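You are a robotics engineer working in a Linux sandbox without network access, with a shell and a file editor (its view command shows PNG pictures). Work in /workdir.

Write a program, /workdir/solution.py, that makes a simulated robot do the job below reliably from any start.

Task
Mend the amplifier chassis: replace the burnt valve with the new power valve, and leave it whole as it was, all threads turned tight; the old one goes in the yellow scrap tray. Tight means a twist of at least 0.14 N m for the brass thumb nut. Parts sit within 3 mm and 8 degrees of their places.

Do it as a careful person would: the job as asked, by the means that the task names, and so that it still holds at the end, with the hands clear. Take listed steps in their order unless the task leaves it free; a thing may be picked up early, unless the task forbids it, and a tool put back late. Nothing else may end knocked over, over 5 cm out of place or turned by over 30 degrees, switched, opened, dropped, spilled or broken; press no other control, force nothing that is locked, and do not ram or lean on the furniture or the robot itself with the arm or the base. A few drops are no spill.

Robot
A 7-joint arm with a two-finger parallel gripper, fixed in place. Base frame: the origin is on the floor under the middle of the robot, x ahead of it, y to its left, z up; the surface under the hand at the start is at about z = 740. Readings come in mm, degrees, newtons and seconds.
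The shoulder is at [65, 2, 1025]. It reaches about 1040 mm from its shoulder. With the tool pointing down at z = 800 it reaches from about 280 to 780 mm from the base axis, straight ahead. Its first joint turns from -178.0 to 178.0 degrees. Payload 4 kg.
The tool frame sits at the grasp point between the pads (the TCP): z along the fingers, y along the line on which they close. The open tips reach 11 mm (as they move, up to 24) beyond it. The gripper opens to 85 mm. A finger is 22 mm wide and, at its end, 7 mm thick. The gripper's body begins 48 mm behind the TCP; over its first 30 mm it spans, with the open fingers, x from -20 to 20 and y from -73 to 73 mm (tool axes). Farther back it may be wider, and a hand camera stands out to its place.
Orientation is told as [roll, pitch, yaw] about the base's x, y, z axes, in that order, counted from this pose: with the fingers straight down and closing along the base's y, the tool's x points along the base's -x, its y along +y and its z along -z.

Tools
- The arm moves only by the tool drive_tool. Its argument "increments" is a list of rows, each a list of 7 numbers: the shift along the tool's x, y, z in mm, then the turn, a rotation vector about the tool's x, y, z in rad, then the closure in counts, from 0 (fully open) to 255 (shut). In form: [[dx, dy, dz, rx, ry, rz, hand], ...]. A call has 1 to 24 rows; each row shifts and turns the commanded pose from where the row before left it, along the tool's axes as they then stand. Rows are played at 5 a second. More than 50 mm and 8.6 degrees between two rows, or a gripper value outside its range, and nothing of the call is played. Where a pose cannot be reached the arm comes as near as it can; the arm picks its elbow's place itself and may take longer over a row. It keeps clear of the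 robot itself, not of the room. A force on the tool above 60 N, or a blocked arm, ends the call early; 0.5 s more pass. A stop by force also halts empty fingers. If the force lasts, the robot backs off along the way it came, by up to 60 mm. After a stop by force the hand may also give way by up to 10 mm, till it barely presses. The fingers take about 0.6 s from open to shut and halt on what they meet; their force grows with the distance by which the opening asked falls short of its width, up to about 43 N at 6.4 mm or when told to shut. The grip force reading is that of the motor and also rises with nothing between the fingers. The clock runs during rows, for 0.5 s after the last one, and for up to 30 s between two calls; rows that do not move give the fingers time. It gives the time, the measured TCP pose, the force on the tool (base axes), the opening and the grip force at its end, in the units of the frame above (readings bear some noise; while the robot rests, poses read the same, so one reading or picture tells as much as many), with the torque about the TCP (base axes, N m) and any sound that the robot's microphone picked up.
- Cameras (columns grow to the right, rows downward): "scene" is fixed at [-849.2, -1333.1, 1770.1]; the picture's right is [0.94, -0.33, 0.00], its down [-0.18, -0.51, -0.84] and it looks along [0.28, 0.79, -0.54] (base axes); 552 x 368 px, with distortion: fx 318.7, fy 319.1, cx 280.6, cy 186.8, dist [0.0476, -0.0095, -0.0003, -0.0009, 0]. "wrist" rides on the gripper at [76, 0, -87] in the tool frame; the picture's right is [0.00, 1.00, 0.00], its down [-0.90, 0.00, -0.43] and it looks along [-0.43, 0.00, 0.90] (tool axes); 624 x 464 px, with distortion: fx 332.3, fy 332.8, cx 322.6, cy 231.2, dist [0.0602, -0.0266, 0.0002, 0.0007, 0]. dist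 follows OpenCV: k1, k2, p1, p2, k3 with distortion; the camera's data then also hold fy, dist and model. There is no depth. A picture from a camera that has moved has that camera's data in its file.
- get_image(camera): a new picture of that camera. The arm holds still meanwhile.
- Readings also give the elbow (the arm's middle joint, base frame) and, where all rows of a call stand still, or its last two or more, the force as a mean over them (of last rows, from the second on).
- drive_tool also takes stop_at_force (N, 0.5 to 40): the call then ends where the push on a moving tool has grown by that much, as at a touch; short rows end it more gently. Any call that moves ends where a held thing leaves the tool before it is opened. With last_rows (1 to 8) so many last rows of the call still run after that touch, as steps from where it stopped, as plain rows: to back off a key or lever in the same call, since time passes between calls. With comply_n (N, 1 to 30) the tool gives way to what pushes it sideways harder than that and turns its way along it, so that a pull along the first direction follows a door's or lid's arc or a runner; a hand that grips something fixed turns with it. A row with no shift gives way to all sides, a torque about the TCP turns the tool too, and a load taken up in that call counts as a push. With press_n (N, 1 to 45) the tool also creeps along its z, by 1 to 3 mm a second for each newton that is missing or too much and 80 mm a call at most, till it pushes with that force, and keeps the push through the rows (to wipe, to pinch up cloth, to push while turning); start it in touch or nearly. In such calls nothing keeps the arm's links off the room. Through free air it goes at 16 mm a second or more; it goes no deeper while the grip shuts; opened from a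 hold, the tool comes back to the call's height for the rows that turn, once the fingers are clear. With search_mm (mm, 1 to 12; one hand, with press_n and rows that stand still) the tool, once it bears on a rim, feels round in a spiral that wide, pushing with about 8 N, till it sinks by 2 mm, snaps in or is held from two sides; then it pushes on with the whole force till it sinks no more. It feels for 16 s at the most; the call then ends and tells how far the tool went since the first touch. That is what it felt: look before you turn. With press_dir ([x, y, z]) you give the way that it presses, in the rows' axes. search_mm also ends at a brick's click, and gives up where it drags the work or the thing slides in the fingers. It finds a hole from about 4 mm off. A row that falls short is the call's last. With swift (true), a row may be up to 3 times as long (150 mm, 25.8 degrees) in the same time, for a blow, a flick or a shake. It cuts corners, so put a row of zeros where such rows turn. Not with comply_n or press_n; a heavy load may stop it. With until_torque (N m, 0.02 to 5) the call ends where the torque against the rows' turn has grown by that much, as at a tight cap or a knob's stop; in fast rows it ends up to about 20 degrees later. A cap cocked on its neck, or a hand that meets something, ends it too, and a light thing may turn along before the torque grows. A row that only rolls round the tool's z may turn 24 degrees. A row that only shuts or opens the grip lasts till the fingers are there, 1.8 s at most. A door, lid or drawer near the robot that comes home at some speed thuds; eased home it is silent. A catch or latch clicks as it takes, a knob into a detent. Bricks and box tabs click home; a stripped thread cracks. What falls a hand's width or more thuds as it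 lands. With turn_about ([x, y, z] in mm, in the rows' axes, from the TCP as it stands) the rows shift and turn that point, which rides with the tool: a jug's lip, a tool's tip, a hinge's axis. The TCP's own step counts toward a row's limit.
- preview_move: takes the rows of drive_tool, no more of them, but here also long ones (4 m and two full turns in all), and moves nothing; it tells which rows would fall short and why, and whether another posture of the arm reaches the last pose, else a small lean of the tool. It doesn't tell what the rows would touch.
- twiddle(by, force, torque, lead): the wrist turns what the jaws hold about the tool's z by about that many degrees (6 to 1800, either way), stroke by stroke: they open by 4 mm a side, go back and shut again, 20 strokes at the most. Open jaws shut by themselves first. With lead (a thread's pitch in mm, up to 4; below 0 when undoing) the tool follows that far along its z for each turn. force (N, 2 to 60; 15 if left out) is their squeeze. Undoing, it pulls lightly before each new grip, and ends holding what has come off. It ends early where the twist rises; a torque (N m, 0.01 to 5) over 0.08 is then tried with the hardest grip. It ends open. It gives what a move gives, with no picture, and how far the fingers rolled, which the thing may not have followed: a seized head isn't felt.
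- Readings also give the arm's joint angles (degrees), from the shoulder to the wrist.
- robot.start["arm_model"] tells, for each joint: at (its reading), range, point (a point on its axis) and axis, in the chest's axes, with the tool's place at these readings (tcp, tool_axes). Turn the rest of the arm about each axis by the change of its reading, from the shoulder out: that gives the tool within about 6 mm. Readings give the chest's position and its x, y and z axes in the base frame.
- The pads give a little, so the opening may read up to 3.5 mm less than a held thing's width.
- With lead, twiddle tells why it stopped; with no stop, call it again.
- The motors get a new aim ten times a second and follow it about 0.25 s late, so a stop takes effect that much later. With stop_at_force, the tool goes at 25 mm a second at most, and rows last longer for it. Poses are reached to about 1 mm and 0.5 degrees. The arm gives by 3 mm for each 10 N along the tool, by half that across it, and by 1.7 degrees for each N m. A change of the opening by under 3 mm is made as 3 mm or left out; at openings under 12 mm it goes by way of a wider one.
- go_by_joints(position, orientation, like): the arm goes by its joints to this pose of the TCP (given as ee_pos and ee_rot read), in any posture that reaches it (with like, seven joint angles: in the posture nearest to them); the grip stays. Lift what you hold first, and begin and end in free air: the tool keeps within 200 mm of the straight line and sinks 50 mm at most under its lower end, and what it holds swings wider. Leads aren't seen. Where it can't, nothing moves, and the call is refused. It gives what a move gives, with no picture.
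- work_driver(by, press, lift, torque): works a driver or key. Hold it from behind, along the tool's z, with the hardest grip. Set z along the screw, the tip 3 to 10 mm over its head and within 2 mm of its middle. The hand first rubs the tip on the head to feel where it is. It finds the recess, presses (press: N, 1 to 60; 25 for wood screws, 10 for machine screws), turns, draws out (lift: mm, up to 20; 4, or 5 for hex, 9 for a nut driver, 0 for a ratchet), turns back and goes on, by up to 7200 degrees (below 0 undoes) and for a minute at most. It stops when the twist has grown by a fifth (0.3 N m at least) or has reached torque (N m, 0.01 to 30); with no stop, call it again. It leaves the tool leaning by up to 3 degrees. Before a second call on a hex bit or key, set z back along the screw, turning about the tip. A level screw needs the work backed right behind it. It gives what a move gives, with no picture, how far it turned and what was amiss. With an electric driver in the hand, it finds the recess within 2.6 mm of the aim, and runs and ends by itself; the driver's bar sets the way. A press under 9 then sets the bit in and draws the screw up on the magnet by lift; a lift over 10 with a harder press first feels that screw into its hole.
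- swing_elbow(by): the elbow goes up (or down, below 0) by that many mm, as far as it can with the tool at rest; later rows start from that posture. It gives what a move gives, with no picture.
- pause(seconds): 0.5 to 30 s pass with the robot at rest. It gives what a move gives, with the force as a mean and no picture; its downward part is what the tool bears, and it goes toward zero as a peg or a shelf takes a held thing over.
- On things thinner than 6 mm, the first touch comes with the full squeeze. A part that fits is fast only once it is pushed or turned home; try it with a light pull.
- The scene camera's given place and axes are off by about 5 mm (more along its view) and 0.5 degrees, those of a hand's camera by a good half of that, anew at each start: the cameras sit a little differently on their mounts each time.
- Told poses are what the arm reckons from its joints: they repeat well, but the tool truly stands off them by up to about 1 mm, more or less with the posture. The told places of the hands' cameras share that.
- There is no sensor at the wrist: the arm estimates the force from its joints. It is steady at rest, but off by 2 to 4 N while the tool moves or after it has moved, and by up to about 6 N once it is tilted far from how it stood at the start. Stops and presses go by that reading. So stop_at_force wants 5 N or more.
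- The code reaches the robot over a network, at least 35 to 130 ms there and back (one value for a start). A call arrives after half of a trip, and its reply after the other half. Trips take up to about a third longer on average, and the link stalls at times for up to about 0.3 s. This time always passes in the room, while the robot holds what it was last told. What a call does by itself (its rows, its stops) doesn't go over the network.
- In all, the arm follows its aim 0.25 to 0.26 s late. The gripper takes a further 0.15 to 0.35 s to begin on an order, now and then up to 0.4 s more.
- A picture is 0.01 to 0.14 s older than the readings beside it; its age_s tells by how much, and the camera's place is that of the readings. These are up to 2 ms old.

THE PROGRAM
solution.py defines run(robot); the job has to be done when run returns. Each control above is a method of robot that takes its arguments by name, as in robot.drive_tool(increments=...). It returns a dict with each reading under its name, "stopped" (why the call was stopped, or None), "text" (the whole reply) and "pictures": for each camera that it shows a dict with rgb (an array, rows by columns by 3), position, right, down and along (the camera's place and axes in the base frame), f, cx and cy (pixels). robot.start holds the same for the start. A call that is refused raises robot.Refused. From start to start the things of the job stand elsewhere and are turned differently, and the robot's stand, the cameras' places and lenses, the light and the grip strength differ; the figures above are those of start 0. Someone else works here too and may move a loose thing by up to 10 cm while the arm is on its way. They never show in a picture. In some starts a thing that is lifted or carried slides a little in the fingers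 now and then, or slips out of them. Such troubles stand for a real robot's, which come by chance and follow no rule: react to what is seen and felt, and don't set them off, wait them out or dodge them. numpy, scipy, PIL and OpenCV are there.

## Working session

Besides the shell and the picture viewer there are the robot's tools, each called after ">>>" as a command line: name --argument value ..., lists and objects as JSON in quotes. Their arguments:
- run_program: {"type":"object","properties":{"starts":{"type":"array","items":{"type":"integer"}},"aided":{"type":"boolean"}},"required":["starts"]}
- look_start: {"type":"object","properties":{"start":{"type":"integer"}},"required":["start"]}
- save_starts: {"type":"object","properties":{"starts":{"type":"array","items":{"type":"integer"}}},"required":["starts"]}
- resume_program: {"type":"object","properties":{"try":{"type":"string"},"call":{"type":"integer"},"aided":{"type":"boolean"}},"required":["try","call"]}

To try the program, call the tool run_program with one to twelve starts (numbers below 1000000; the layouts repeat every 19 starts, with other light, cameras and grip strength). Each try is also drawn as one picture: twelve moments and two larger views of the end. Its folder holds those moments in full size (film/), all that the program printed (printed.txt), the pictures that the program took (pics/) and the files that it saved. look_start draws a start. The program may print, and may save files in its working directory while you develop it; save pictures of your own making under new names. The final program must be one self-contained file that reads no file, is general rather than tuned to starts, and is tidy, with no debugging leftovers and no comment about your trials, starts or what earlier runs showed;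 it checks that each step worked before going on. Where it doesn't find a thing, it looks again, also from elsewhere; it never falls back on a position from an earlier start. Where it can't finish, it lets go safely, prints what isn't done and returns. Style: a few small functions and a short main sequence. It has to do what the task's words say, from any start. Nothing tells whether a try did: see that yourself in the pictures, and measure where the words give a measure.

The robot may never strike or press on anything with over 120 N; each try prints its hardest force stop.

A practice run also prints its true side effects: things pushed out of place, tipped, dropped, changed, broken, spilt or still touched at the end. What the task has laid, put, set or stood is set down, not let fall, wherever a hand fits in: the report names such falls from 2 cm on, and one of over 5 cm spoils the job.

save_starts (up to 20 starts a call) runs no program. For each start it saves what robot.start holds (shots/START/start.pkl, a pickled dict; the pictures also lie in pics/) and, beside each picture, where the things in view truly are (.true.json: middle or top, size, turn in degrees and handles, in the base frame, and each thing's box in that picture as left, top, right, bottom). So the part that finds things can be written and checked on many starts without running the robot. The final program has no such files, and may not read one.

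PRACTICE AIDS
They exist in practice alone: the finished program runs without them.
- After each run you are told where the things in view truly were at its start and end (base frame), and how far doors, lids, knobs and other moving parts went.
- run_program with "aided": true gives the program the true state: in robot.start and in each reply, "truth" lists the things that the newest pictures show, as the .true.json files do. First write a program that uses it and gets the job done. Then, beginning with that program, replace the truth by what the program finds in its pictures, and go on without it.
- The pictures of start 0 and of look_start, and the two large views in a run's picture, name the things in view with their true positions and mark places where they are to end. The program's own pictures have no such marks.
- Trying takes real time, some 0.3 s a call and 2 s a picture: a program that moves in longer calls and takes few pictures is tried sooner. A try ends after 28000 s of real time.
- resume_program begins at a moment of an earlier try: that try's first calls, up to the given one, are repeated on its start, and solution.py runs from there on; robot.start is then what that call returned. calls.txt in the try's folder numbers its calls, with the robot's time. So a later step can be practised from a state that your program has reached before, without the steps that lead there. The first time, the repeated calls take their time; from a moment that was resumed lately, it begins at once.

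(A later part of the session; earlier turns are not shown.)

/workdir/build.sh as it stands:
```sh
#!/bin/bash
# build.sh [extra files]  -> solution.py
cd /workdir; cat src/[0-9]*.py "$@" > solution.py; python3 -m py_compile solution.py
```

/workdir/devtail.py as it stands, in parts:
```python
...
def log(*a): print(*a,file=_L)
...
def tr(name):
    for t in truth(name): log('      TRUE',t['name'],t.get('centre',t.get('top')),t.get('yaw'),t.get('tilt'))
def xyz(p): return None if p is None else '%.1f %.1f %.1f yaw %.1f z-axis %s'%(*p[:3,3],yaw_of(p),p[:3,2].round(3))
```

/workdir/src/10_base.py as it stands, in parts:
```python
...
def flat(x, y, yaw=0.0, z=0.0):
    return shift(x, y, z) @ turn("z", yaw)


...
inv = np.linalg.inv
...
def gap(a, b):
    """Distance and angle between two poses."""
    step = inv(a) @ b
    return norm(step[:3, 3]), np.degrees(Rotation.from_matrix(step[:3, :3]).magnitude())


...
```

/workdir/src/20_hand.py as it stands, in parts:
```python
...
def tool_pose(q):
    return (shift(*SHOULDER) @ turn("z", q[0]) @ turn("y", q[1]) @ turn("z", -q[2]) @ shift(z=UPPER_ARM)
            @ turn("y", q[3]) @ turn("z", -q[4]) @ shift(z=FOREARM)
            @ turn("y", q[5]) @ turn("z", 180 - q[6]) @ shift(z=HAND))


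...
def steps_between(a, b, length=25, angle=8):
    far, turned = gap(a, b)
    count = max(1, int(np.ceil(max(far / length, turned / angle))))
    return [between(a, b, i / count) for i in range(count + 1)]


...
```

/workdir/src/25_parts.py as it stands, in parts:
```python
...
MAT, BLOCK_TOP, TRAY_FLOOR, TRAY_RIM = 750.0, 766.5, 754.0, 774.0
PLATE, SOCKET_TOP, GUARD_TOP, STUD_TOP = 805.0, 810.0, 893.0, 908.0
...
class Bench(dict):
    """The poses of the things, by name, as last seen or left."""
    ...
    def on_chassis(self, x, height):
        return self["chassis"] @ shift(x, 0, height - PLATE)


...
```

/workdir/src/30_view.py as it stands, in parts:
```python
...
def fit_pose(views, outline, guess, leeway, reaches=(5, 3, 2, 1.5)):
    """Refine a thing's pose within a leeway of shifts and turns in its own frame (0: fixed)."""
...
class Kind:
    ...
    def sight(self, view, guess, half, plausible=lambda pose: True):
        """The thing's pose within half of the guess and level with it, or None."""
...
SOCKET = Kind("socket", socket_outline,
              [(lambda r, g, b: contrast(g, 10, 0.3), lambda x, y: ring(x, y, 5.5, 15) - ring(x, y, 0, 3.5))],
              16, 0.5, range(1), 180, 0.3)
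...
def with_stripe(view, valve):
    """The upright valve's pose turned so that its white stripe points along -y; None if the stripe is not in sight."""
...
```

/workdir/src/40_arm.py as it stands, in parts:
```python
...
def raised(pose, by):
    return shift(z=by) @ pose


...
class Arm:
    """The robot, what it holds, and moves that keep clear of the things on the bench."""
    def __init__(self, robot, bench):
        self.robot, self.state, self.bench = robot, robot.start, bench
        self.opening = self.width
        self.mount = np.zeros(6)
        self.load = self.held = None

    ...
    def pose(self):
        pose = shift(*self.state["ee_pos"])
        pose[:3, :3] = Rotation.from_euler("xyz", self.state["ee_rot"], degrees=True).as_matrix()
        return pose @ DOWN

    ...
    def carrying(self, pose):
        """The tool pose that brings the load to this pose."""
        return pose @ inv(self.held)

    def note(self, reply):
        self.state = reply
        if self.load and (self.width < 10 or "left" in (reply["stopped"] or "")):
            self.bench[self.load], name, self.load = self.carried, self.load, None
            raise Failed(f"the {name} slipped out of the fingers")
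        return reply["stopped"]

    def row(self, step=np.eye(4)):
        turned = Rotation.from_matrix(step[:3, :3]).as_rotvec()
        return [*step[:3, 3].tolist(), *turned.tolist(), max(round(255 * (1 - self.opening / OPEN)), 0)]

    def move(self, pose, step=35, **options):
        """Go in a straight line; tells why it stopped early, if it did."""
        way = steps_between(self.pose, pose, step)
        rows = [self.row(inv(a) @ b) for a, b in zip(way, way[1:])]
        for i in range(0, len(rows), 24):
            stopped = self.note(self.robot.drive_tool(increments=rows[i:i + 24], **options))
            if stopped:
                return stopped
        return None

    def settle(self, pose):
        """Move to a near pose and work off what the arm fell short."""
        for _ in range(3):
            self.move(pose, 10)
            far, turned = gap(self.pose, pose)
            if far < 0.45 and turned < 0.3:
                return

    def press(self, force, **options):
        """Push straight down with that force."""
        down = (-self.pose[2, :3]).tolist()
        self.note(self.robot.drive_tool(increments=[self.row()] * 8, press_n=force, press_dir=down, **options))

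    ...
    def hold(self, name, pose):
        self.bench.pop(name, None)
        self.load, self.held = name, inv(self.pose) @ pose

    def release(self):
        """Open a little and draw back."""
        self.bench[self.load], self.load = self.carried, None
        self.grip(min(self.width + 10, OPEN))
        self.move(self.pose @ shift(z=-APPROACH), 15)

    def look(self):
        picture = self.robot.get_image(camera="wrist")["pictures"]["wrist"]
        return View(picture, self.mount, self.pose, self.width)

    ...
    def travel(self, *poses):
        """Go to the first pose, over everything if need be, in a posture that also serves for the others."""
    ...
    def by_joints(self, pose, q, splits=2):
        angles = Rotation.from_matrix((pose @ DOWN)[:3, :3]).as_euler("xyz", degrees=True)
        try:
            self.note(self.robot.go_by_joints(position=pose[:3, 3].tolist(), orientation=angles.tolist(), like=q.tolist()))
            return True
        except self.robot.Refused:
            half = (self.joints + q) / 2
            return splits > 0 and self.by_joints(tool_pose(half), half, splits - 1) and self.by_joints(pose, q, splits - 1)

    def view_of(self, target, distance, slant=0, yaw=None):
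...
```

```bash
cd /workdir && cat runs/011_start0/log.txt | cut -c1-200
```

```text
    t580 move [507.5, -413.8, 973.1] [-0.2, -15.1, -10.2] F [-0.3, 0.2, -0.5] Tz -0.06 w 27.6 q [-47, 35, 0, 72, -10, 60, -138] 
asked [0. 0. 0.] moved [-0.33 -0.34  0.19] err vs cmd [-0.33 -0.34  0.19] [-0.   0.1 -0. ]
asked [0. 0. 0.] moved [-0.03 -0.   -0.1 ] err vs cmd [-0.35 -0.34  0.1 ] [-0.   0.1 -0. ]
asked [0. 0. 0.] moved [-0.03 -0.   -0.1 ] err vs cmd [-0.38 -0.34  0.  ] [-0.   0.1 -0. ]
10 mm
asked [10.  0.  0.] moved [ 9.6  -0.33  0.33] err vs cmd [-0.78 -0.67  0.31] [-0. -0.  0.]
asked [0. 0. 0.] moved [ 0.02 -0.2   0.2 ] err vs cmd [-0.76 -0.87  0.51] [-0.   0.1 -0. ]
asked [0. 0. 0.] moved [ 0.07 -0.02 -0.12] err vs cmd [-0.69 -0.89  0.39] [-0.   0.1 -0. ]
asked [ 0. 10.  0.] moved [-0.2  10.59 -0.29] err vs cmd [-0.89 -0.3   0.1 ] [ 0.07  0.1  -0.1 ]
asked [0. 0. 0.] moved [ 0.16 -0.21  0.37] err vs cmd [-0.73 -0.51  0.47] [-0.   0.1 -0. ]
asked [0. 0. 0.] moved [-0. -0.  0.] err vs cmd [-0.73 -0.51  0.47] [-0.   0.1 -0. ]
asked [ 0.  0. 10.] moved [ 0.02  0.4  10.04] err vs cmd [-0.69 -0.11  0.5 ] [-0.03  0.1  -0.1 ]
asked [0. 0. 0.] moved [ 0.23 -0.25 -0.16] err vs cmd [-0.47 -0.36  0.34] [-0.   0.1 -0. ]
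asked [0. 0. 0.] moved [0. 0. 0.] err vs cmd [-0.47 -0.36  0.34] [-0.   0.1 -0. ]
small
asked [0.5 0.  0. ] moved [0. 0. 0.] err vs cmd [-0.97 -0.36  0.34] [-0.   0.1 -0. ]
asked [0.5 0.  0. ] moved [ 0.87 -0.06 -0.23] err vs cmd [-0.59 -0.43  0.11] [-0.   0.1 -0. ]
asked [-0.5  0.   0. ] moved [-0.1   0.02  0.03] err vs cmd [-0.19 -0.41  0.13] [-0.   0.1 -0. ]
asked [-0.5  0.   0. ] moved [-1.19 -0.08  0.32] err vs cmd [-0.88 -0.49  0.45] [-0.   0.1 -0. ]
asked [-1.  0.  0.] moved [-0.71 -0.27  0.29] err vs cmd [-0.59 -0.76  0.75] [-0.   0.1 -0. ]
asked [0. 1. 0.] moved [-0.35  1.45 -0.74] err vs cmd [-0.94 -0.31  0.01] [-0.   0.1 -0. ]
asked [ 0. -1.  0.] moved [ 0.2  -1.25  0.05] err vs cmd [-0.74 -0.56  0.06] [-0.   0.1 -0. ]
asked [0.  0.3 0. ] moved [0.07 0.1  0.19] err vs cmd [-0.67 -0.76  0.25] [-0.   0.1 -0. ]
asked [0. 0. 1.] moved [0.11 0.14 1.11] err vs cmd [-0.55 -0.63  0.36] [-0.   0.1 -0. ]
asked [ 0.  0. -1.] moved [-0.25 -0.1  -0.86] err vs cmd [-0.8  -0.73  0.5 ] [-0.   0.1 -0. ]
asked [2. 0. 0.] moved [ 2.13  0.12 -0.37] err vs cmd [-0.67 -0.61  0.13] [-0.   0.1 -0. ]
asked [-2.  0.  0.] moved [-1.79 -0.09  0.07] err vs cmd [-0.46 -0.7   0.19] [-0.   0.1 -0. ]
slow
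asked [ 0.  0. 10.] moved [-0.04  0.73 10.36] err vs cmd [-0.48  0.03  0.56] [-0.   0.1 -0. ]
asked [  0.   0. -10.] moved [ 0.3  -0.55 -9.91] err vs cmd [-0.2  -0.52  0.64] [-0.   0.1 -0. ]
asked [ 0.  0. 10.] moved [-0.26  0.63  9.59] err vs cmd [-0.45  0.11  0.24] [-0.   0.1 -0. ]
asked [  0.   0. -10.] moved [-0.   -0.59 -9.83] err vs cmd [-0.47 -0.49  0.4 ] [-0.   0.1 -0. ]
[-0.42 -0.39  0.5 ]
[-0.42 -0.39  0.5 ]
```

```bash
cd /workdir && python3 - <<'EOF'
s=open('src/40_arm.py').read()
s=s.replace('''        self.opening = self.width
''','''        self.aim, self.opening = self.pose, self.width
''')
s=s.replace('''        self.state = reply
''','''        self.state = reply
        far, turned = gap(self.aim, self.pose)
        if reply["stopped"] or far > 1.5 or turned > 1:
            self.aim = self.pose
''')
s=s.replace('''        way = steps_between(self.pose, pose, step)
        rows = [self.row(inv(a) @ b) for a, b in zip(way, way[1:])]
        for i in range(0, len(rows), 24):
            stopped = self.note(self.robot.drive_tool(increments=rows[i:i + 24], **options))
            if stopped:
                return stopped
        return None
''','''        way = steps_between(self.aim, pose, step)
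        for part in (way[i:i + 25] for i in range(0, len(way) - 1, 24)):
            rows, self.aim = [self.row(inv(a) @ b) for a, b in zip(part, part[1:])], part[-1]
            stopped = self.note(self.robot.drive_tool(increments=rows, **options))
            if stopped:
                return stopped
        return None
''')
a=s.index('    def settle'); b=s.index('    def press')
s=s[:a]+'''    def settle(self, pose):
        """Go to a near pose in free air exactly: a move by joints leaves no error from earlier rows."""
        self.move(pose, 15)
        self.by_joints(pose, self.joints, 0)

'''+s[b:]
s=s.replace('''            self.note(self.robot.go_by_joints(position=pose[:3, 3].tolist(), orientation=angles.tolist(), like=q.tolist()))
            return True
        except self.robot.Refused:
            half = (self.joints + q) / 2
            return splits > 0 and self.by_joints(tool_pose(half), half, splits - 1) and self.by_joints(pose, q, splits - 1)
''','''            reply = self.robot.go_by_joints(position=pose[:3, 3].tolist(), orientation=angles.tolist(), like=q.tolist())
        except self.robot.Refused:
            half = (self.joints + q) / 2
            return splits > 0 and self.by_joints(tool_pose(half), half, splits - 1) and self.by_joints(pose, q, splits - 1)
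        self.aim = pose
        self.note(reply)
        return True
''')
open('src/40_arm.py','w').write(s)
EOF
cat > x2.py <<'EOF'
def inhand(arm):
    v=arm.look(); p,q=fit_pose([v],valve_outline,arm.carried,(2,1,3,1.2,1.2,0),(12,8,5,3,2,1.5)); p=with_stripe(v,p)
    log('  inhand change',xyz(inv(arm.carried)@p),round(q,2)); arm.hold('new valve',p); return v
def run(robot):
    bench=Bench(); arm=Arm(robot,bench); arm.opening=0
    arm.mount=np.array([2.35,-4.21,-2.18,-0.16,0.14,0.22])
    bench['chassis']=flat(408.3,-79.5,-124.75,PLATE); bench['good valve']=bench.on_chassis(-28,810)
    bench['block']=flat(511,-415.5,-100,BLOCK_TOP)
    arm.hold('new valve',flat(511.2,-415.6,-90,967.3))
    seat=bench.on_chassis(28,810)
    arm.travel(arm.carrying(raised(seat,40)),arm.carrying(seat))
    v=inhand(arm); s=SOCKET.sight(v,seat,10); log('socket',xyz(s),xyz(seat))
    if s is not None: seat=s
    H=arm.held
    for dx,dy,dyaw,search in ((0,0,0,0),(1.2,0,0,0),(-1.2,0,0,0),(0,-1.2,0,0),(0,1.2,0,0),(0,2.4,0,0),(0,0,4,0),(0,0,-4,0),(0,0,8,0),(2.5,0,0,4),(0,-3,4,4),(0,0,8,4)):
        log('TEST',dx,dy,dyaw,search)
        t=seat@flat(dx,dy,dyaw)
        arm.settle(arm.carrying(raised(t,17))); log('  hover',xyz(inv(raised(t,17))@arm.carried))
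        if search: arm.press(25,search_mm=search); log('  searched',xyz(inv(seat)@arm.carried))
        else:
            arm.move(arm.carrying(raised(t,-3)),2,stop_at_force=8); log('  touch',xyz(inv(seat)@arm.carried))
        arm.press(25)
        log('  end',xyz(inv(seat)@arm.carried))
        arm.move(arm.carrying(raised(t,30)),3)
    inhand(arm); tr('power')
    arm.settle(arm.carrying(raised(seat,17))); arm.press(25,search_mm=4); log('  end',xyz(inv(seat)@arm.carried))
    arm.press(25);log('  end',xyz(inv(seat)@arm.carried))
    arm.release(); arm.look(); tr('power')
EOF
./build.sh devtail.py x2.py
```

```text
(no output)
```

>>> resume_program --try "007_start0" --call 131 --aided true

```text
start 0: the program ran to its end; ended at 727 s after 71 calls; force stops 1, the hardest at 60 N; side effects: none; picture: runs/012_start0/film.png
truly, at the start (base frame, mm): amplifier chassis middle [426.0, -92.0, 829.0], turned -125.0 degrees; red valve guard middle [408.0, -80.0, 885.0], turned -125.0 degrees; power valve middle [424.0, -57.0, 841.0], turned -125.0 degrees; power valve middle [510.0, -415.0, 798.0], turned -90.0 degrees; brass thumb nut middle [447.0, -22.0, 900.0], turned -125.0 degrees; brass thumb nut middle [368.0, -137.0, 900.0], turned -125.0 degrees; burnt valve middle [392.0, -103.0, 841.0], turned -125.0 degrees; yellow scrap tray inside top [375.0, -432.0, 754.0], turned -90.0 degrees; amplifier board middle [450.0, -210.0, 753.0], turned -90.0 degrees
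truly, at the end (base frame, mm): amplifier chassis middle [425.0, -92.0, 829.0], turned -125.0 degrees; red valve guard middle [530.0, -271.0, 759.0], turned -100.0 degrees; power valve middle [423.0, -56.0, 841.0], turned -125.0 degrees; power valve middle [391.0, -101.0, 841.0], turned -125.0 degrees; brass thumb nut middle [371.0, -290.0, 756.0], turned -128.0 degrees; burnt valve middle [381.0, -428.0, 769.0], turned 137.0 degrees; yellow scrap tray inside top [375.0, -432.0, 754.0], turned -90.0 degrees; amplifier board middle [450.0, -210.0, 753.0], turned -90.0 degrees; amplifier leaflet middle [714.0, -222.0, 873.0], turned -90.0 degrees; yellow scrap tray middle [375.0, -432.0, 762.0], turned -90.0 degrees; ukulele neck middle [483.0, -212.0, 493.0], turned -90.0 degrees
```

```bash
cd /workdir && cut -c1-260 runs/012_start0/log.txt | sed 's/q \[[^]]*\]//; s/stopped in row.*asked.*/STOP/' | grep -v "move<settle"
```

```text
    t593 by_joints<swing<travel [390.7, -100.0, 1002.4] [-0.2, -15.1, -44.8] F [0.6, -1.5, -1.5] Tz -0.06 w 27.2  
    t594 move<travel [389.9, -99.5, 905.8] [-0.2, -15.1, -44.7] F [0.0, -1.3, -0.9] Tz -0.09 w 27.2  
  [look 0] inhand
  inhand change -1.1 -0.0 -0.5 yaw 2.2 z-axis [-0.    0.01  1.  ] 0.82
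socket 392.2 -102.9 810.0 yaw -124.8 z-axis [0. 0. 1.] 392.3 -102.5 810.0 yaw -124.8 z-axis [0. 0. 1.]
TEST 0 0 0 0
    t596 by_joints<settle [389.5, -100.7, 883.1] [0.2, -15.7, -47.1] F [0.1, -0.8, -0.4] Tz 0.07 w 27.2  
  hover -0.2 0.2 0.1 yaw 0.1 z-axis [0. 0. 1.]
    t599 move [389.5, -101.0, 871.6] [0.2, -15.8, -47.0] F [1.2, -0.8, -0.8] Tz 0.08 w 27.2  STOP
  touch 0.1 0.5 5.6 yaw 0.2 z-axis [-0. -0.  1.]
    t601 press [389.6, -100.9, 865.0] [0.1, -15.7, -47.0] F [-4.9, -1.3, 24.9] Tz 0.02 w 27.2  heard: snap
  end -0.0 0.4 -1.0 yaw 0.2 z-axis [-0.  0.  1.]
    t604 move [388.8, -100.0, 885.5] [0.3, -15.7, -47.5] F [-0.2, -0.8, -2.5] Tz -0.11 w 27.2  heard: pop
TEST 1.2 0 0 0
    t605 by_joints<settle [388.4, -102.0, 882.9] [0.3, -15.7, -47.5] F [0.6, -0.5, -2.1] Tz -0.14 w 27.2  
  hover 0.2 0.1 -0.1 yaw -0.2 z-axis [ 0. -0.  1.]
    t607 move [389.4, -101.3, 875.0] [0.4, -15.7, -47.4] F [0.6, -0.4, 0.2] Tz 0.08 w 27.2  STOP
  touch 0.2 0.5 9.0 yaw -0.1 z-axis [ 0. -0.  1.]
    t610 press [389.4, -101.1, 865.1] [0.4, -15.7, -47.3] F [-2.5, 1.3, 24.0] Tz 0.19 w 27.2  heard: snap
  end 0.0 0.4 -0.9 yaw -0.0 z-axis [ 0. -0.  1.]
    t612 move [386.7, -102.2, 885.7] [0.0, -15.6, -47.1] F [0.6, -1.1, -2.3] Tz -0.07 w 27.2  heard: pop
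TEST -1.2 0 0 0
    t614 by_joints<settle [390.2, -99.8, 882.7] [0.2, -16.0, -47.2] F [-0.1, -2.0, -2.3] Tz -0.02 w 27.2  
  hover -0.1 0.6 -0.3 yaw 0.0 z-axis [-0.   -0.01  1.  ]
    t616 move [389.3, -100.5, 873.3] [0.0, -16.1, -47.1] F [-0.5, -1.5, -1.5] Tz -0.07 w 27.2  STOP
  touch 0.0 0.3 7.3 yaw 0.1 z-axis [-0.01 -0.01  1.  ]
    t618 press [389.6, -100.3, 865.1] [0.0, -15.9, -47.2] F [-4.7, -4.4, 25.2] Tz 0.01 w 27.2  heard: snap
  end -0.4 0.2 -0.9 yaw -0.0 z-axis [-0. -0.  1.]
    t621 move [390.3, -98.1, 886.5] [0.4, -15.7, -47.3] F [-0.3, -0.7, -1.1] Tz -0.04 w 27.2  heard: pop
TEST 0 -1.2 0 0
    t623 by_joints<settle [388.2, -100.5, 883.5] [0.4, -15.7, -47.3] F [-0.3, -0.7, -1.3] Tz -0.06 w 27.2  
  hover 0.2 0.3 0.5 yaw -0.0 z-axis [ 0. -0.  1.]
    t625 move [388.6, -100.3, 877.4] [0.4, -15.7, -47.3] F [0.2, 0.0, 1.2] Tz 0.0 w 27.2  STOP
  touch -0.2 -0.7 11.4 yaw -0.0 z-axis [ 0. -0.  1.]
    t627 press [388.7, -100.2, 876.7] [0.3, -15.9, -47.3] F [-3.6, -0.6, 24.5] Tz -0.09 w 27.2  
  end -0.2 -0.5 10.7 yaw -0.0 z-axis [ 0. -0.  1.]
    t629 move [387.9, -99.7, 885.8] [0.1, -15.7, -47.3] F [-0.1, 0.0, -1.7] Tz -0.13 w 27.2  
TEST 0 1.2 0 0
    t630 by_joints<settle [389.7, -101.5, 883.0] [0.1, -15.7, -47.3] F [0.3, -0.1, -0.9] Tz -0.05 w 27.2  
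  hover 0.4 -0.4 -0.0 yaw -0.1 z-axis [-0.  0.  1.]
    t632 move [389.9, -100.8, 872.2] [0.1, -15.6, -47.4] F [0.6, 0.4, -2.3] Tz -0.08 w 27.2  STOP
  touch -0.3 0.5 6.2 yaw -0.2 z-axis [-0.  0.  1.]
    t635 press [390.1, -100.7, 862.0] [-0.1, -15.8, -47.7] F [-7.2, 0.8, 23.8] Tz -0.27 w 27.2  heard: snap
  end -0.2 0.8 -4.0 yaw -0.6 z-axis [-0.01 -0.    1.  ]
    t638 move [390.8, -102.3, 886.4] [0.6, -15.5, -46.9] F [-0.2, -0.5, -1.7] Tz -0.09 w 27.2  heard: pop
TEST 0 2.4 0 0
    t639 by_joints<settle [391.2, -101.9, 882.6] [0.1, -15.7, -47.2] F [0.6, 0.1, -2.1] Tz 0.04 w 27.2  
  hover -0.1 -0.1 -0.4 yaw 0.0 z-axis [-0.  0.  1.]
    t641 move [390.7, -101.3, 876.1] [0.1, -15.6, -47.2] F [-0.8, 1.1, -0.4] Tz 0.04 w 27.2  STOP
  touch -0.3 1.5 10.1 yaw 0.0 z-axis [-0.  0.  1.]
    t643 press [390.0, -100.6, 862.3] [0.1, -15.8, -47.7] F [-5.9, 6.2, 17.3] Tz -0.84 w 27.2  heard: snap
  end -0.4 0.7 -3.7 yaw -0.5 z-axis [-0. -0.  1.]
    t646 move [392.8, -103.2, 891.0] [0.2, -15.7, -46.8] F [-0.9, -0.4, -2.1] Tz -0.11 w 27.2  heard: pop
TEST 0 0 4 0
    t648 by_joints<settle [389.5, -100.7, 882.9] [0.1, -15.6, -43.1] F [-0.9, -0.9, -0.1] Tz -0.03 w 27.2  
  hover -0.4 0.2 -0.1 yaw 0.1 z-axis [-0.  0.  1.]
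    t650 move [389.0, -100.6, 874.6] [0.1, -15.7, -43.1] F [0.0, 0.0, -0.4] Tz -0.08 w 27.2  STOP
  touch -0.2 -0.2 8.6 yaw 4.1 z-axis [-0.  0.  1.]
    t652 press [389.8, -100.9, 872.2] [0.0, -16.1, -43.5] F [-4.3, -0.6, 25.5] Tz -0.3 w 27.2  
  end -0.2 1.0 6.2 yaw 3.7 z-axis [-0.   -0.01  1.  ]
    t654 move [388.4, -101.2, 885.5] [0.2, -15.5, -43.2] F [0.5, -0.3, -1.6] Tz -0.12 w 27.2  
TEST 0 0 -4 0
    t656 by_joints<settle [389.4, -100.3, 883.0] [0.2, -15.8, -51.3] F [-0.3, 0.0, -1.8] Tz -0.07 w 27.2  
  hover -0.2 0.0 -0.0 yaw -0.1 z-axis [-0. -0.  1.]
    t658 move [389.6, -100.8, 874.0] [0.2, -15.7, -51.3] F [0.6, -1.1, 1.3] Tz -0.05 w 27.2  STOP
  touch 0.1 0.4 8.0 yaw -4.1 z-axis [0. 0. 1.]
    t660 press [390.0, -100.4, 873.3] [0.0, -15.8, -51.3] F [-5.1, -1.1, 25.3] Tz 0.01 w 27.2  
  end -0.2 0.5 7.3 yaw -4.1 z-axis [-0. -0.  1.]
    t663 move [389.4, -100.5, 886.0] [0.0, -15.7, -51.3] F [-0.2, -0.3, -1.9] Tz -0.05 w 26.7  
TEST 0 0 8 0
    t664 by_joints<settle [387.3, -99.6, 883.3] [0.1, -15.7, -39.4] F [-2.4, 4.1, -1.2] Tz -0.29 w 26.7  
  hover -0.6 -2.2 0.3 yaw -0.2 z-axis [-0.  0.  1.]
    t665 move [387.1, -99.7, 883.2] [0.2, -15.7, -39.4] F [-1.3, 1.5, -0.4] Tz -0.25 w 26.7  STOP
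  touch -0.2 -2.3 17.2 yaw 7.8 z-axis [0. 0. 1.]
    t667 press [388.5, -99.3, 877.6] [-0.3, -17.0, -39.6] F [-1.4, 0.2, 1.5] Tz -0.13 w 26.7  stops so far: 1, the hardest at 60 N | stopped in row 7: the force on the tool passed its limit at 60 N (the readings are from after 
  end -0.7 -0.2 11.7 yaw 7.5 z-axis [-0.01 -0.02  1.  ]
    t669 move [389.2, -102.0, 895.2] [0.3, -15.6, -39.5] F [-0.6, 1.1, -1.8] Tz -0.16 w 26.7  stops so far: 1, the hardest at 60 N
TEST 2.5 0 0 4
    t671 by_joints<settle [388.2, -103.2, 883.7] [0.3, -15.4, -47.2] F [-0.7, 0.6, 3.9] Tz 0.05 w 26.7  stops so far: 1, the hardest at 60 N
  hover -0.1 0.3 0.6 yaw 0.1 z-axis [0.   0.01 1.  ]
    t676 press [390.0, -101.0, 869.7] [0.1, -15.8, -49.8] F [2.0, 0.4, 2.2] Tz -0.26 w 26.7  the tool went since the first touch: [1.8, 2.3, -13.6] | heard: snap | stops so far: 1, the hardest at 60 N | stopped in row 8: it sank 
  searched 0.1 0.9 3.7 yaw -2.6 z-axis [-0. -0.  1.]
    t679 press [390.0, -100.7, 868.9] [0.1, -15.9, -49.8] F [-2.6, -0.8, 23.1] Tz -0.2 w 26.7  stops so far: 1, the hardest at 60 N
  end -0.2 0.8 2.9 yaw -2.6 z-axis [-0. -0.  1.]
    t681 move [387.1, -103.0, 884.6] [0.2, -15.8, -47.3] F [1.7, 0.6, -3.3] Tz -0.14 w 27.2  heard: pop | stops so far: 1, the hardest at 60 N
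TEST 0 -3 4 4
    t683 by_joints<settle [386.5, -98.6, 884.0] [0.1, -15.8, -43.4] F [0.0, -1.0, 0.2] Tz 0.01 w 27.2  stops so far: 1, the hardest at 60 N
  hover -0.4 -0.3 1.0 yaw -0.2 z-axis [-0. -0.  1.]
    t694 press [388.1, -95.3, 879.4] [-2.0, -20.0, -45.1] F [0.6, -1.5, 2.8] Tz -0.1 w 27.2  the tool went since the first touch: [1.3, 3.1, -4.0] | stops so far: 1, the hardest at 60 N | stopped in row 8: it sank and bears again
  searched -1.1 -0.2 13.8 yaw 1.4 z-axis [-0.05 -0.07  1.  ]
    t696 press [387.6, -94.6, 878.4] [-2.2, -20.7, -45.4] F [-4.4, 0.3, 24.5] Tz -0.31 w 27.2  stops so far: 1, the hardest at 60 N
  end -1.1 -0.4 12.9 yaw 1.0 z-axis [-0.06 -0.08  0.99]
    t698 move [386.9, -98.3, 886.5] [0.1, -16.1, -43.1] F [0.9, -1.0, -1.8] Tz -0.1 w 27.2  stops so far: 1, the hardest at 60 N
TEST 0 0 8 4
    t699 by_joints<settle [388.2, -101.4, 884.6] [0.0, -15.7, -39.5] F [-2.6, 1.1, 4.1] Tz -0.2 w 27.2  stops so far: 1, the hardest at 60 N
  hover 0.7 -0.6 1.6 yaw -0.3 z-axis [-0.  0.  1.]
    t711 press [388.3, -92.2, 883.3] [0.1, -15.7, -35.1] F [-1.2, -0.2, 7.1] Tz -0.06 w 27.2  the tool went since the first touch: [0.3, 9.1, -1.3] | stops so far: 1, the hardest at 60 N
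  searched -7.2 -5.7 17.3 yaw 12.1 z-axis [-0.  0.  1.]
    t713 press [389.5, -92.1, 882.9] [0.1, -16.0, -35.2] F [-3.8, -1.7, 24.5] Tz 0.02 w 27.2  stops so far: 1, the hardest at 60 N
  end -7.9 -4.4 16.9 yaw 12.0 z-axis [-0.   -0.01  1.  ]
    t715 move [389.2, -100.6, 885.8] [0.2, -15.6, -39.5] F [0.8, -0.5, -1.3] Tz 0.0 w 26.7  stops so far: 1, the hardest at 60 N
  [look 1] inhand
  inhand change 0.2 -1.3 -4.4 yaw 2.7 z-axis [0.01 0.02 1.  ] 0.84
      TRUE power valve [423.0, -56.0, 841.0] -125.0 0
      TRUE power valve [391.0, -102.0, 857.0] -115.0 1
    t717 by_joints<settle [389.7, -100.1, 887.0] [-0.1, -17.0, -50.0] F [0.8, 0.0, -2.6] Tz -0.14 w 26.7  stops so far: 1, the hardest at 60 N
    t721 press [389.7, -99.6, 869.5] [-0.5, -16.7, -49.5] F [0.1, -1.3, 2.4] Tz -0.05 w 26.7  the tool went since the first touch: [0.4, 0.0, -9.1] | heard: snap | stops so far: 1, the hardest at 60 N | stopped in row 8: it sank
  end 0.0 -0.7 -0.9 yaw 0.3 z-axis [-0.01  0.01  1.  ]
    t723 press [389.6, -99.3, 868.9] [-0.6, -16.8, -49.5] F [-4.8, -2.3, 24.3] Tz 0.06 w 26.7  stops so far: 1, the hardest at 60 N
  end -0.1 -0.9 -1.5 yaw 0.2 z-axis [-0.01  0.01  1.  ]
    t725 grip<release [389.4, -99.5, 869.7] [-0.5, -16.8, -49.5] F [-0.3, -0.5, -1.0] Tz -0.05 w 36.8  stops so far: 1, the hardest at 60 N
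    t726 move<release [379.4, -86.7, 912.5] [-0.5, -16.8, -49.5] F [0.5, -0.2, -1.4] Tz -0.12 w 36.8  stops so far: 1, the hardest at 60 N
  [look 2] 
      TRUE power valve [423.0, -56.0, 841.0] -125.0 0
      TRUE power valve [391.0, -101.0, 841.0] -125.0 1
```

```bash
cd /workdir && ls && ls src runs && cat build.sh && cat src/10_base.py src/20_hand.py src/25_parts.py
```

```text
__pycache__
build.sh
dev.py
devtail.py
dump.py
geo.py
kin.py
lib.py
m0.npy
mont.py
pics
runs
shots
solution.py
src
start0
t1.py
t10.py
t11.py
t12.py
t13.py
t14.py
t15.py
t2.py
t3.py
t4.py
t5.py
t6.py
t7.py
t8.py
t9.py
truths.py
vm.py
x1.py
x2.py
x3.py
runs:
002_start0
003_start0
004_start0
005_start0
006_start0
007_start0
009_start1
009_start13
009_start16
009_start17
009_start3
009_start4
009_start6
009_start8
010_start0
011_start0
012_start0

src:
10_base.py
20_hand.py
25_parts.py
30_view.py
40_arm.py
50_bench.py
#!/bin/bash
# build.sh [extra files]  -> solution.py
cd /workdir; cat src/[0-9]*.py "$@" > solution.py; python3 -m py_compile solution.py
"""Replace the burnt valve of the amplifier chassis and close it up again.

Lengths are in mm and angles in degrees. A pose is a 4 x 4 matrix in the base frame.
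"""
from dataclasses import dataclass
from functools import lru_cache
from itertools import product

import cv2
import numpy as np
from scipy.optimize import least_squares
from scipy.spatial.transform import Rotation


class Failed(Exception):
    """A step that could not be done."""


# ---------------------------------------------------------------- geometry

def shift(x=0.0, y=0.0, z=0.0):
    pose = np.eye(4)
    pose[:3, 3] = x, y, z
    return pose


def turn(axis, degrees):
    i, j = {"x": (1, 2), "y": (2, 0), "z": (0, 1)}[axis]
    c, s = np.cos(np.radians(degrees)), np.sin(np.radians(degrees))
    pose = np.eye(4)
    pose[i, i], pose[i, j], pose[j, i], pose[j, j] = c, -s, s, c
    return pose


def flat(x, y, yaw=0.0, z=0.0):
    return shift(x, y, z) @ turn("z", yaw)


def twist(six):
    """The pose of a shift and a rotation vector."""
    pose = shift(*six[:3])
    pose[:3, :3] = Rotation.from_rotvec(six[3:], degrees=True).as_matrix()
    return pose


inv = np.linalg.inv
norm = np.linalg.norm


def place(pose, points):
    return np.asarray(points, float) @ pose[:3, :3].T + pose[:3, 3]


def wrap(degrees):
    return (degrees + 180) % 360 - 180


def bearing(vector):
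    return np.degrees(np.arctan2(vector[1], vector[0]))


def yaw_of(pose):
    return bearing(pose[:2, 0])


def facing(pose, yaw):
    """The pose, or the same turned half round, whichever has its x nearer to the yaw."""
    return pose if abs(wrap(yaw_of(pose) - yaw)) <= 90 else pose @ turn("z", 180)


def gap(a, b):
    """Distance and angle between two poses."""
    step = inv(a) @ b
    return norm(step[:3, 3]), np.degrees(Rotation.from_matrix(step[:3, :3]).magnitude())


def between(a, b, part):
    step = inv(a) @ b
    return a @ twist(part * np.r_[step[:3, 3], Rotation.from_matrix(step[:3, :3]).as_rotvec(degrees=True)])


def circle(x, y, z, radius, count=36):
    angle = np.linspace(0, 2 * np.pi, count + 1)
    return np.c_[x + radius * np.cos(angle), y + radius * np.sin(angle), np.full(count + 1, z)]


def line(a, b, count=12):
    return np.linspace(a, b, count + 1)


def rectangle(x, y, z, length, width, count=12):
    """The four sides of a rectangle without their corners."""
    a, b, c, d = length / 2, width / 2, length / 2 - 4, width / 2 - 4
    return ([line((x - c, y + s, z), (x + c, y + s, z), count) for s in (-b, b)]
            + [line((x + s, y - d, z), (x + s, y + d, z), count) for s in (-a, a)])


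# ---------------------------------------------------------------- the robot's shape and reach

DOWN = turn("y", 180)
SHOULDER = np.array([60.0, 0.0, 1025.0])
UPPER_ARM, FOREARM, HAND = 420.7, 314.4, 309.5
JOINT_LOW = np.array([-175, -126, -175, 2, -175, -117, -175])
JOINT_HIGH = np.array([175, 126, 175, 145, 175, 117, 175])
CAMERA = shift(76, 0, -87) @ turn("y", -25.5)
OPEN = 85.3


def fingertip(opening):
    """How far the fingers reach beyond the TCP."""
    return np.sqrt(57.15 ** 2 - (opening / 2 - 5.2) ** 2) - 32.5


def finger_boxes(opening):
    """Pad, finger and links of both sides as (low, high) corners in the tool frame."""
    y, z = opening / 2, fingertip(opening)
    right = [((-11, y, z - 38), (11, y + 7.5, z)),
             ((-9, y + 6, z - 38), (9, y + 14, z - 14)),
             ((-14, y + 3, z - 52), (14, y + 24, z - 36)),
             ((-20, y + 3, z - 66), (20, y + 36, z - 46))]
    return right + [((a[0], -b[1], a[2]), (b[0], -a[1], b[2])) for a, b in right]


def box_points(low, high, pitch):
    """Points all over the surface of a box."""
    axes = [np.linspace(a, b, int(np.ceil((b - a) / pitch)) + 1) for a, b in zip(low, high)]
    grid = np.stack(np.meshgrid(*axes), -1).reshape(-1, 3)
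    return grid[((grid == low) | (grid == high)).any(axis=1)]


@lru_cache(maxsize=None)
def hand_points(opening):
    """The surface of fingers, gripper body, camera and wrist in the tool frame."""
    bulk = [((-20, -68, -100), (20, 68, -48)), ((30, -32, -135), (102, 32, -76))]
    rings = [circle(0, 0, z, 40 if z > -140 else 50, 16) for z in range(-78, -370, -24)]
    return np.vstack([box_points(low, high, 7) for low, high in finger_boxes(opening)]
                     + [box_points(low, high, 16) for low, high in bulk] + rings)


def unit(vectors):
    return vectors / (norm(vectors, axis=-1, keepdims=True) + 1e-9)


def dot(a, b):
    return np.sum(a * b, axis=-1)


def joint_angles(poses, swings):
    """Joint angles [swing, pose, joint] with the elbow swung aside from upright; NaN where out of reach."""
    poses = np.asarray(poses)
    tool_y, tool_z = poses[:, :3, 1], poses[:, :3, 2]
    wrist = poses[:, :3, 3] - HAND * tool_z - SHOULDER
    far, out = norm(wrist, axis=1, keepdims=True), unit(wrist)
    along = (UPPER_ARM ** 2 - FOREARM ** 2 + far ** 2) / (2 * far)
    aside = np.sqrt(np.where(along < UPPER_ARM, UPPER_ARM ** 2 - along ** 2, np.nan))
    up = unit([0, 0, 1] - out[:, 2:] * out)
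    swing = np.radians(swings)[:, None, None]
    elbow = along * out + aside * (np.cos(swing) * up + np.sin(swing) * np.cross(out, up))
    upper, fore = unit(elbow), unit(wrist - elbow)
    axis4 = unit(np.cross(upper, fore))
    axis2, axis6 = (axis * np.where(dot(axis, axis4) < 0, -1, 1)[..., None]
                    for axis in (unit(np.cross([0, 0, 1], upper)), unit(np.cross(fore, tool_z))))
    z, y = np.array([0, 0, 1]), np.array([0, 1, 0])
    turns = ((y, axis2, z), (z, upper, axis2), (axis2, axis4, -upper), (upper, fore, axis4),
             (axis4, axis6, -fore), (fore, tool_z, axis6), (axis6, -tool_y, -tool_z))
    return np.degrees(np.stack([np.arctan2(dot(np.cross(a, b), axis), dot(a, b)) for a, b, axis in turns], -1))


def tool_pose(q):
    return (shift(*SHOULDER) @ turn("z", q[0]) @ turn("y", q[1]) @ turn("z", -q[2]) @ shift(z=UPPER_ARM)
            @ turn("y", q[3]) @ turn("z", -q[4]) @ shift(z=FOREARM)
            @ turn("y", q[5]) @ turn("z", 180 - q[6]) @ shift(z=HAND))


def posture(poses):
    """The least strained way through neighbouring poses: its strain (inf if none) and its joint angles."""
    swings = np.arange(-40, 41, 10)
    q = joint_angles(poses, swings)
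    margin = np.nan_to_num(np.minimum(q - JOINT_LOW, JOINT_HIGH - q)).min(axis=1)
    jump = np.nan_to_num(np.abs(np.diff(q, axis=1, prepend=q[:, :1]))).max(axis=(1, 2))
    strain = (np.abs(swings) / 25 + np.sum(np.clip(1 - margin / 30, 0, 1) ** 2, axis=1) * 4
              + np.clip(1 - np.nan_to_num(np.abs(q[..., 5])).min(axis=1) / 20, 0, 1) * 2)
    strain[(margin.min(axis=1) < 6) | (jump > 50)] = np.inf
    return strain.min(), q[np.argmin(strain)]


def steps_between(a, b, length=25, angle=8):
    far, turned = gap(a, b)
    count = max(1, int(np.ceil(max(far / length, turned / angle))))
    return [between(a, b, i / count) for i in range(count + 1)]


@dataclass
class Solid:
    """An upright obstacle: a rectangle around the pose, grown by a radius, up to a height."""
    pose: np.ndarray
    half: tuple
    top: float
    radius: float = 0.0

    def distance(self, points):
        aside = np.abs((points[:, :2] - self.pose[:2, 3]) @ self.pose[:2, :2]) - self.half
        aside = norm(np.maximum(aside, 0), axis=1) + np.minimum(aside.max(axis=1), 0) - self.radius
        above = points[:, 2] - self.top
        return np.where((aside > 0) & (above > 0), np.hypot(aside, above), np.maximum(aside, above))


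def clearance(pose, points, solids):
    """The least distance, counted up to 40 mm, from points that ride with the pose to the solids."""
    points = place(pose, points)
    least = 40.0
    for solid in solids:
        low = points[points[:, 2] < solid.top + least]
        if len(low):
            least = min(least, solid.distance(low).min())
    return least


# ---------------------------------------------------------------- the things of the job

MAT, BLOCK_TOP, TRAY_FLOOR, TRAY_RIM = 750.0, 766.5, 754.0, 774.0
PLATE, SOCKET_TOP, GUARD_TOP, STUD_TOP = 805.0, 810.0, 893.0, 908.0
GUARD_HEIGHT, NUT_HEIGHT = 17.0, 13.0
STUD_X, SOCKET_X = 70.0, 28.0
BLOCK_ON_BOARD = shift(205, 60, BLOCK_TOP - MAT)
CLEAR_HEIGHT = STUD_TOP + 25
APPROACH = 55.0

# Board and chassis have x to the right and y to the back; the chassis has its origin between the studs.
# Nut and guard have their origin in their top face. A valve has it under its base, z up, the stripe toward -y.
LYING = turn("y", 90) @ shift(z=-31)
PIN_HOLES = place(turn("z", 22.5), circle(0, 0, 0, 8.7, 8)[:8])
POINTS = {"guard": box_points((-84, -23, -GUARD_HEIGHT), (84, 23, 0), 12),
          "nut": np.vstack([circle(0, 0, z, 11, 12) for z in (0, -NUT_HEIGHT)]),
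          "valve": np.vstack([circle(0, 0, z, r, 12) for z, r in
                              ((-14, 4), (-10, 10), (0, 15.4), (21, 15.4), (35, 14), (50, 14), (64, 14), (76, 5))])}


def board_solids(board):
    """The leaflet that leans back behind the board."""
    return [Solid(board @ shift(12, 270 + 25 * i), (225, 105), 785 + 44 * i) for i in range(6)]


def block_solids(block):
    return [Solid(block, (23, 23), BLOCK_TOP, 3)]


def chassis_solids(chassis):
    """Body, knobs, the row of transformers and cans, and the two posts."""
    boxes = [(30, (130, 70), PLATE), (-48, (105, 10), 792), (72, (125, 29), 867)]
    return ([Solid(chassis @ shift(y=y), half, top) for y, half, top in boxes]
            + [Solid(chassis @ shift(x), (0, 0), STUD_TOP, 6) for x in (-STUD_X, STUD_X)])


def tray_solids(tray):
    return ([Solid(tray, (65, 50), TRAY_FLOOR)]
            + [Solid(tray @ shift(x=x), (2, 50), TRAY_RIM) for x in (-63, 63)]
            + [Solid(tray @ shift(y=y), (65, 2), TRAY_RIM) for y in (-48, 48)])


def guard_solids(guard):
    return [Solid(guard, (84, 23), guard[2, 3])]


def nut_solids(nut):
    return [Solid(nut, (0, 0), nut[2, 3], 11)]


def valve_solids(valve):
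    if valve[2, 2] > 0.7:
        return [Solid(flat(*valve[:2, 3]), (0, 0), valve[2, 3] + 76, 15.5)]
    return [Solid(flat(*place(valve, (0, 0, 31))[:2], bearing(valve[:2, 2])), (32, 0), valve[2, 3] + 16, 15.5)]


class Bench(dict):
    """The poses of the things, by name, as last seen or left."""
    shapes = {"board": board_solids, "block": block_solids, "tray": tray_solids, "chassis": chassis_solids,
              "guard": guard_solids, "nut": nut_solids, "valve": valve_solids}

    def solids(self, but=None):
        return [Solid(np.eye(4), (2000, 2000), MAT)] + [
            solid for name, pose in self.items() if name != but for solid in self.shapes[name.split()[-1]](pose)]

    def on_chassis(self, x, height):
        return self["chassis"] @ shift(x, 0, height - PLATE)


def nut_outline(eye):
    return [circle(0, 0, 0, 11)]


def guard_outline(eye):
    slots = [line((x + side, -12, 0), (x + side, 12, 0), 2) for x in range(-45, 46, 10) for side in (-2.3, 2.3)]
    return rectangle(0, 0, 0, 167.5, 45.5, 10) + slots + [circle(x, 0, 0, 3.4, 10) for x in (-STUD_X, STUD_X)]


def socket_outline(eye):
    return [circle(0, 0, 0, 3.9, 16)] + [circle(x, y, 0, 1.35, 6) for x, y, _ in PIN_HOLES]


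def chassis_outline(eye):
    return rectangle(0, 30, 0, 260, 140, 20) + [circle(-14, 72, 58, 15.4, 24), circle(30, 72, 52, 9.4, 16)]


def block_outline(eye):
    return rectangle(0, 0, 0, 52, 52, 8) + [circle(0, 0, 0, 10.6, 24)]


def valve_outline(eye):
    """Sides and rims of the base, the two mica discs and the dome's silhouette, for an eye in the valve's frame."""
    far = norm(eye[:2])
    x = 15.3 ** 2 / max(far, 16)
    curves = [line((x, y, 2), (x, y, 19), 6) for y in np.sqrt(15.3 ** 2 - x ** 2) * np.array([-1, 1])]
    angle = np.linspace(-1, 1, 13)[:, None]
    curves += [radius * (np.cos(angle * span) * (1, 0, 0) + np.sin(angle * span) * (0, 1, 0)) + (0, 0, z)
               for radius, z, span in ((15.3, 0.1, 1.3), (15.3, 20.3, 1.3), (12.3, 28.5, 0.8), (12.3, 58, 0.8))]
    sight = np.array([far, 0, (eye[2] - 64.2) * 13.7 / 11.9])
    toward, near = unit(sight), 13.7 / norm(sight)
    rim = np.cos(angle * 1.57) * (-toward[2], 0, toward[0]) + np.sin(angle * 1.57) * (0, 1, 0)
    curves.append((near * toward + np.sqrt(1 - near ** 2) * rim) * (13.7, 13.7, 11.9) + (0, 0, 64.2))
    return [place(turn("z", bearing(eye)), curve) for curve in curves]
```

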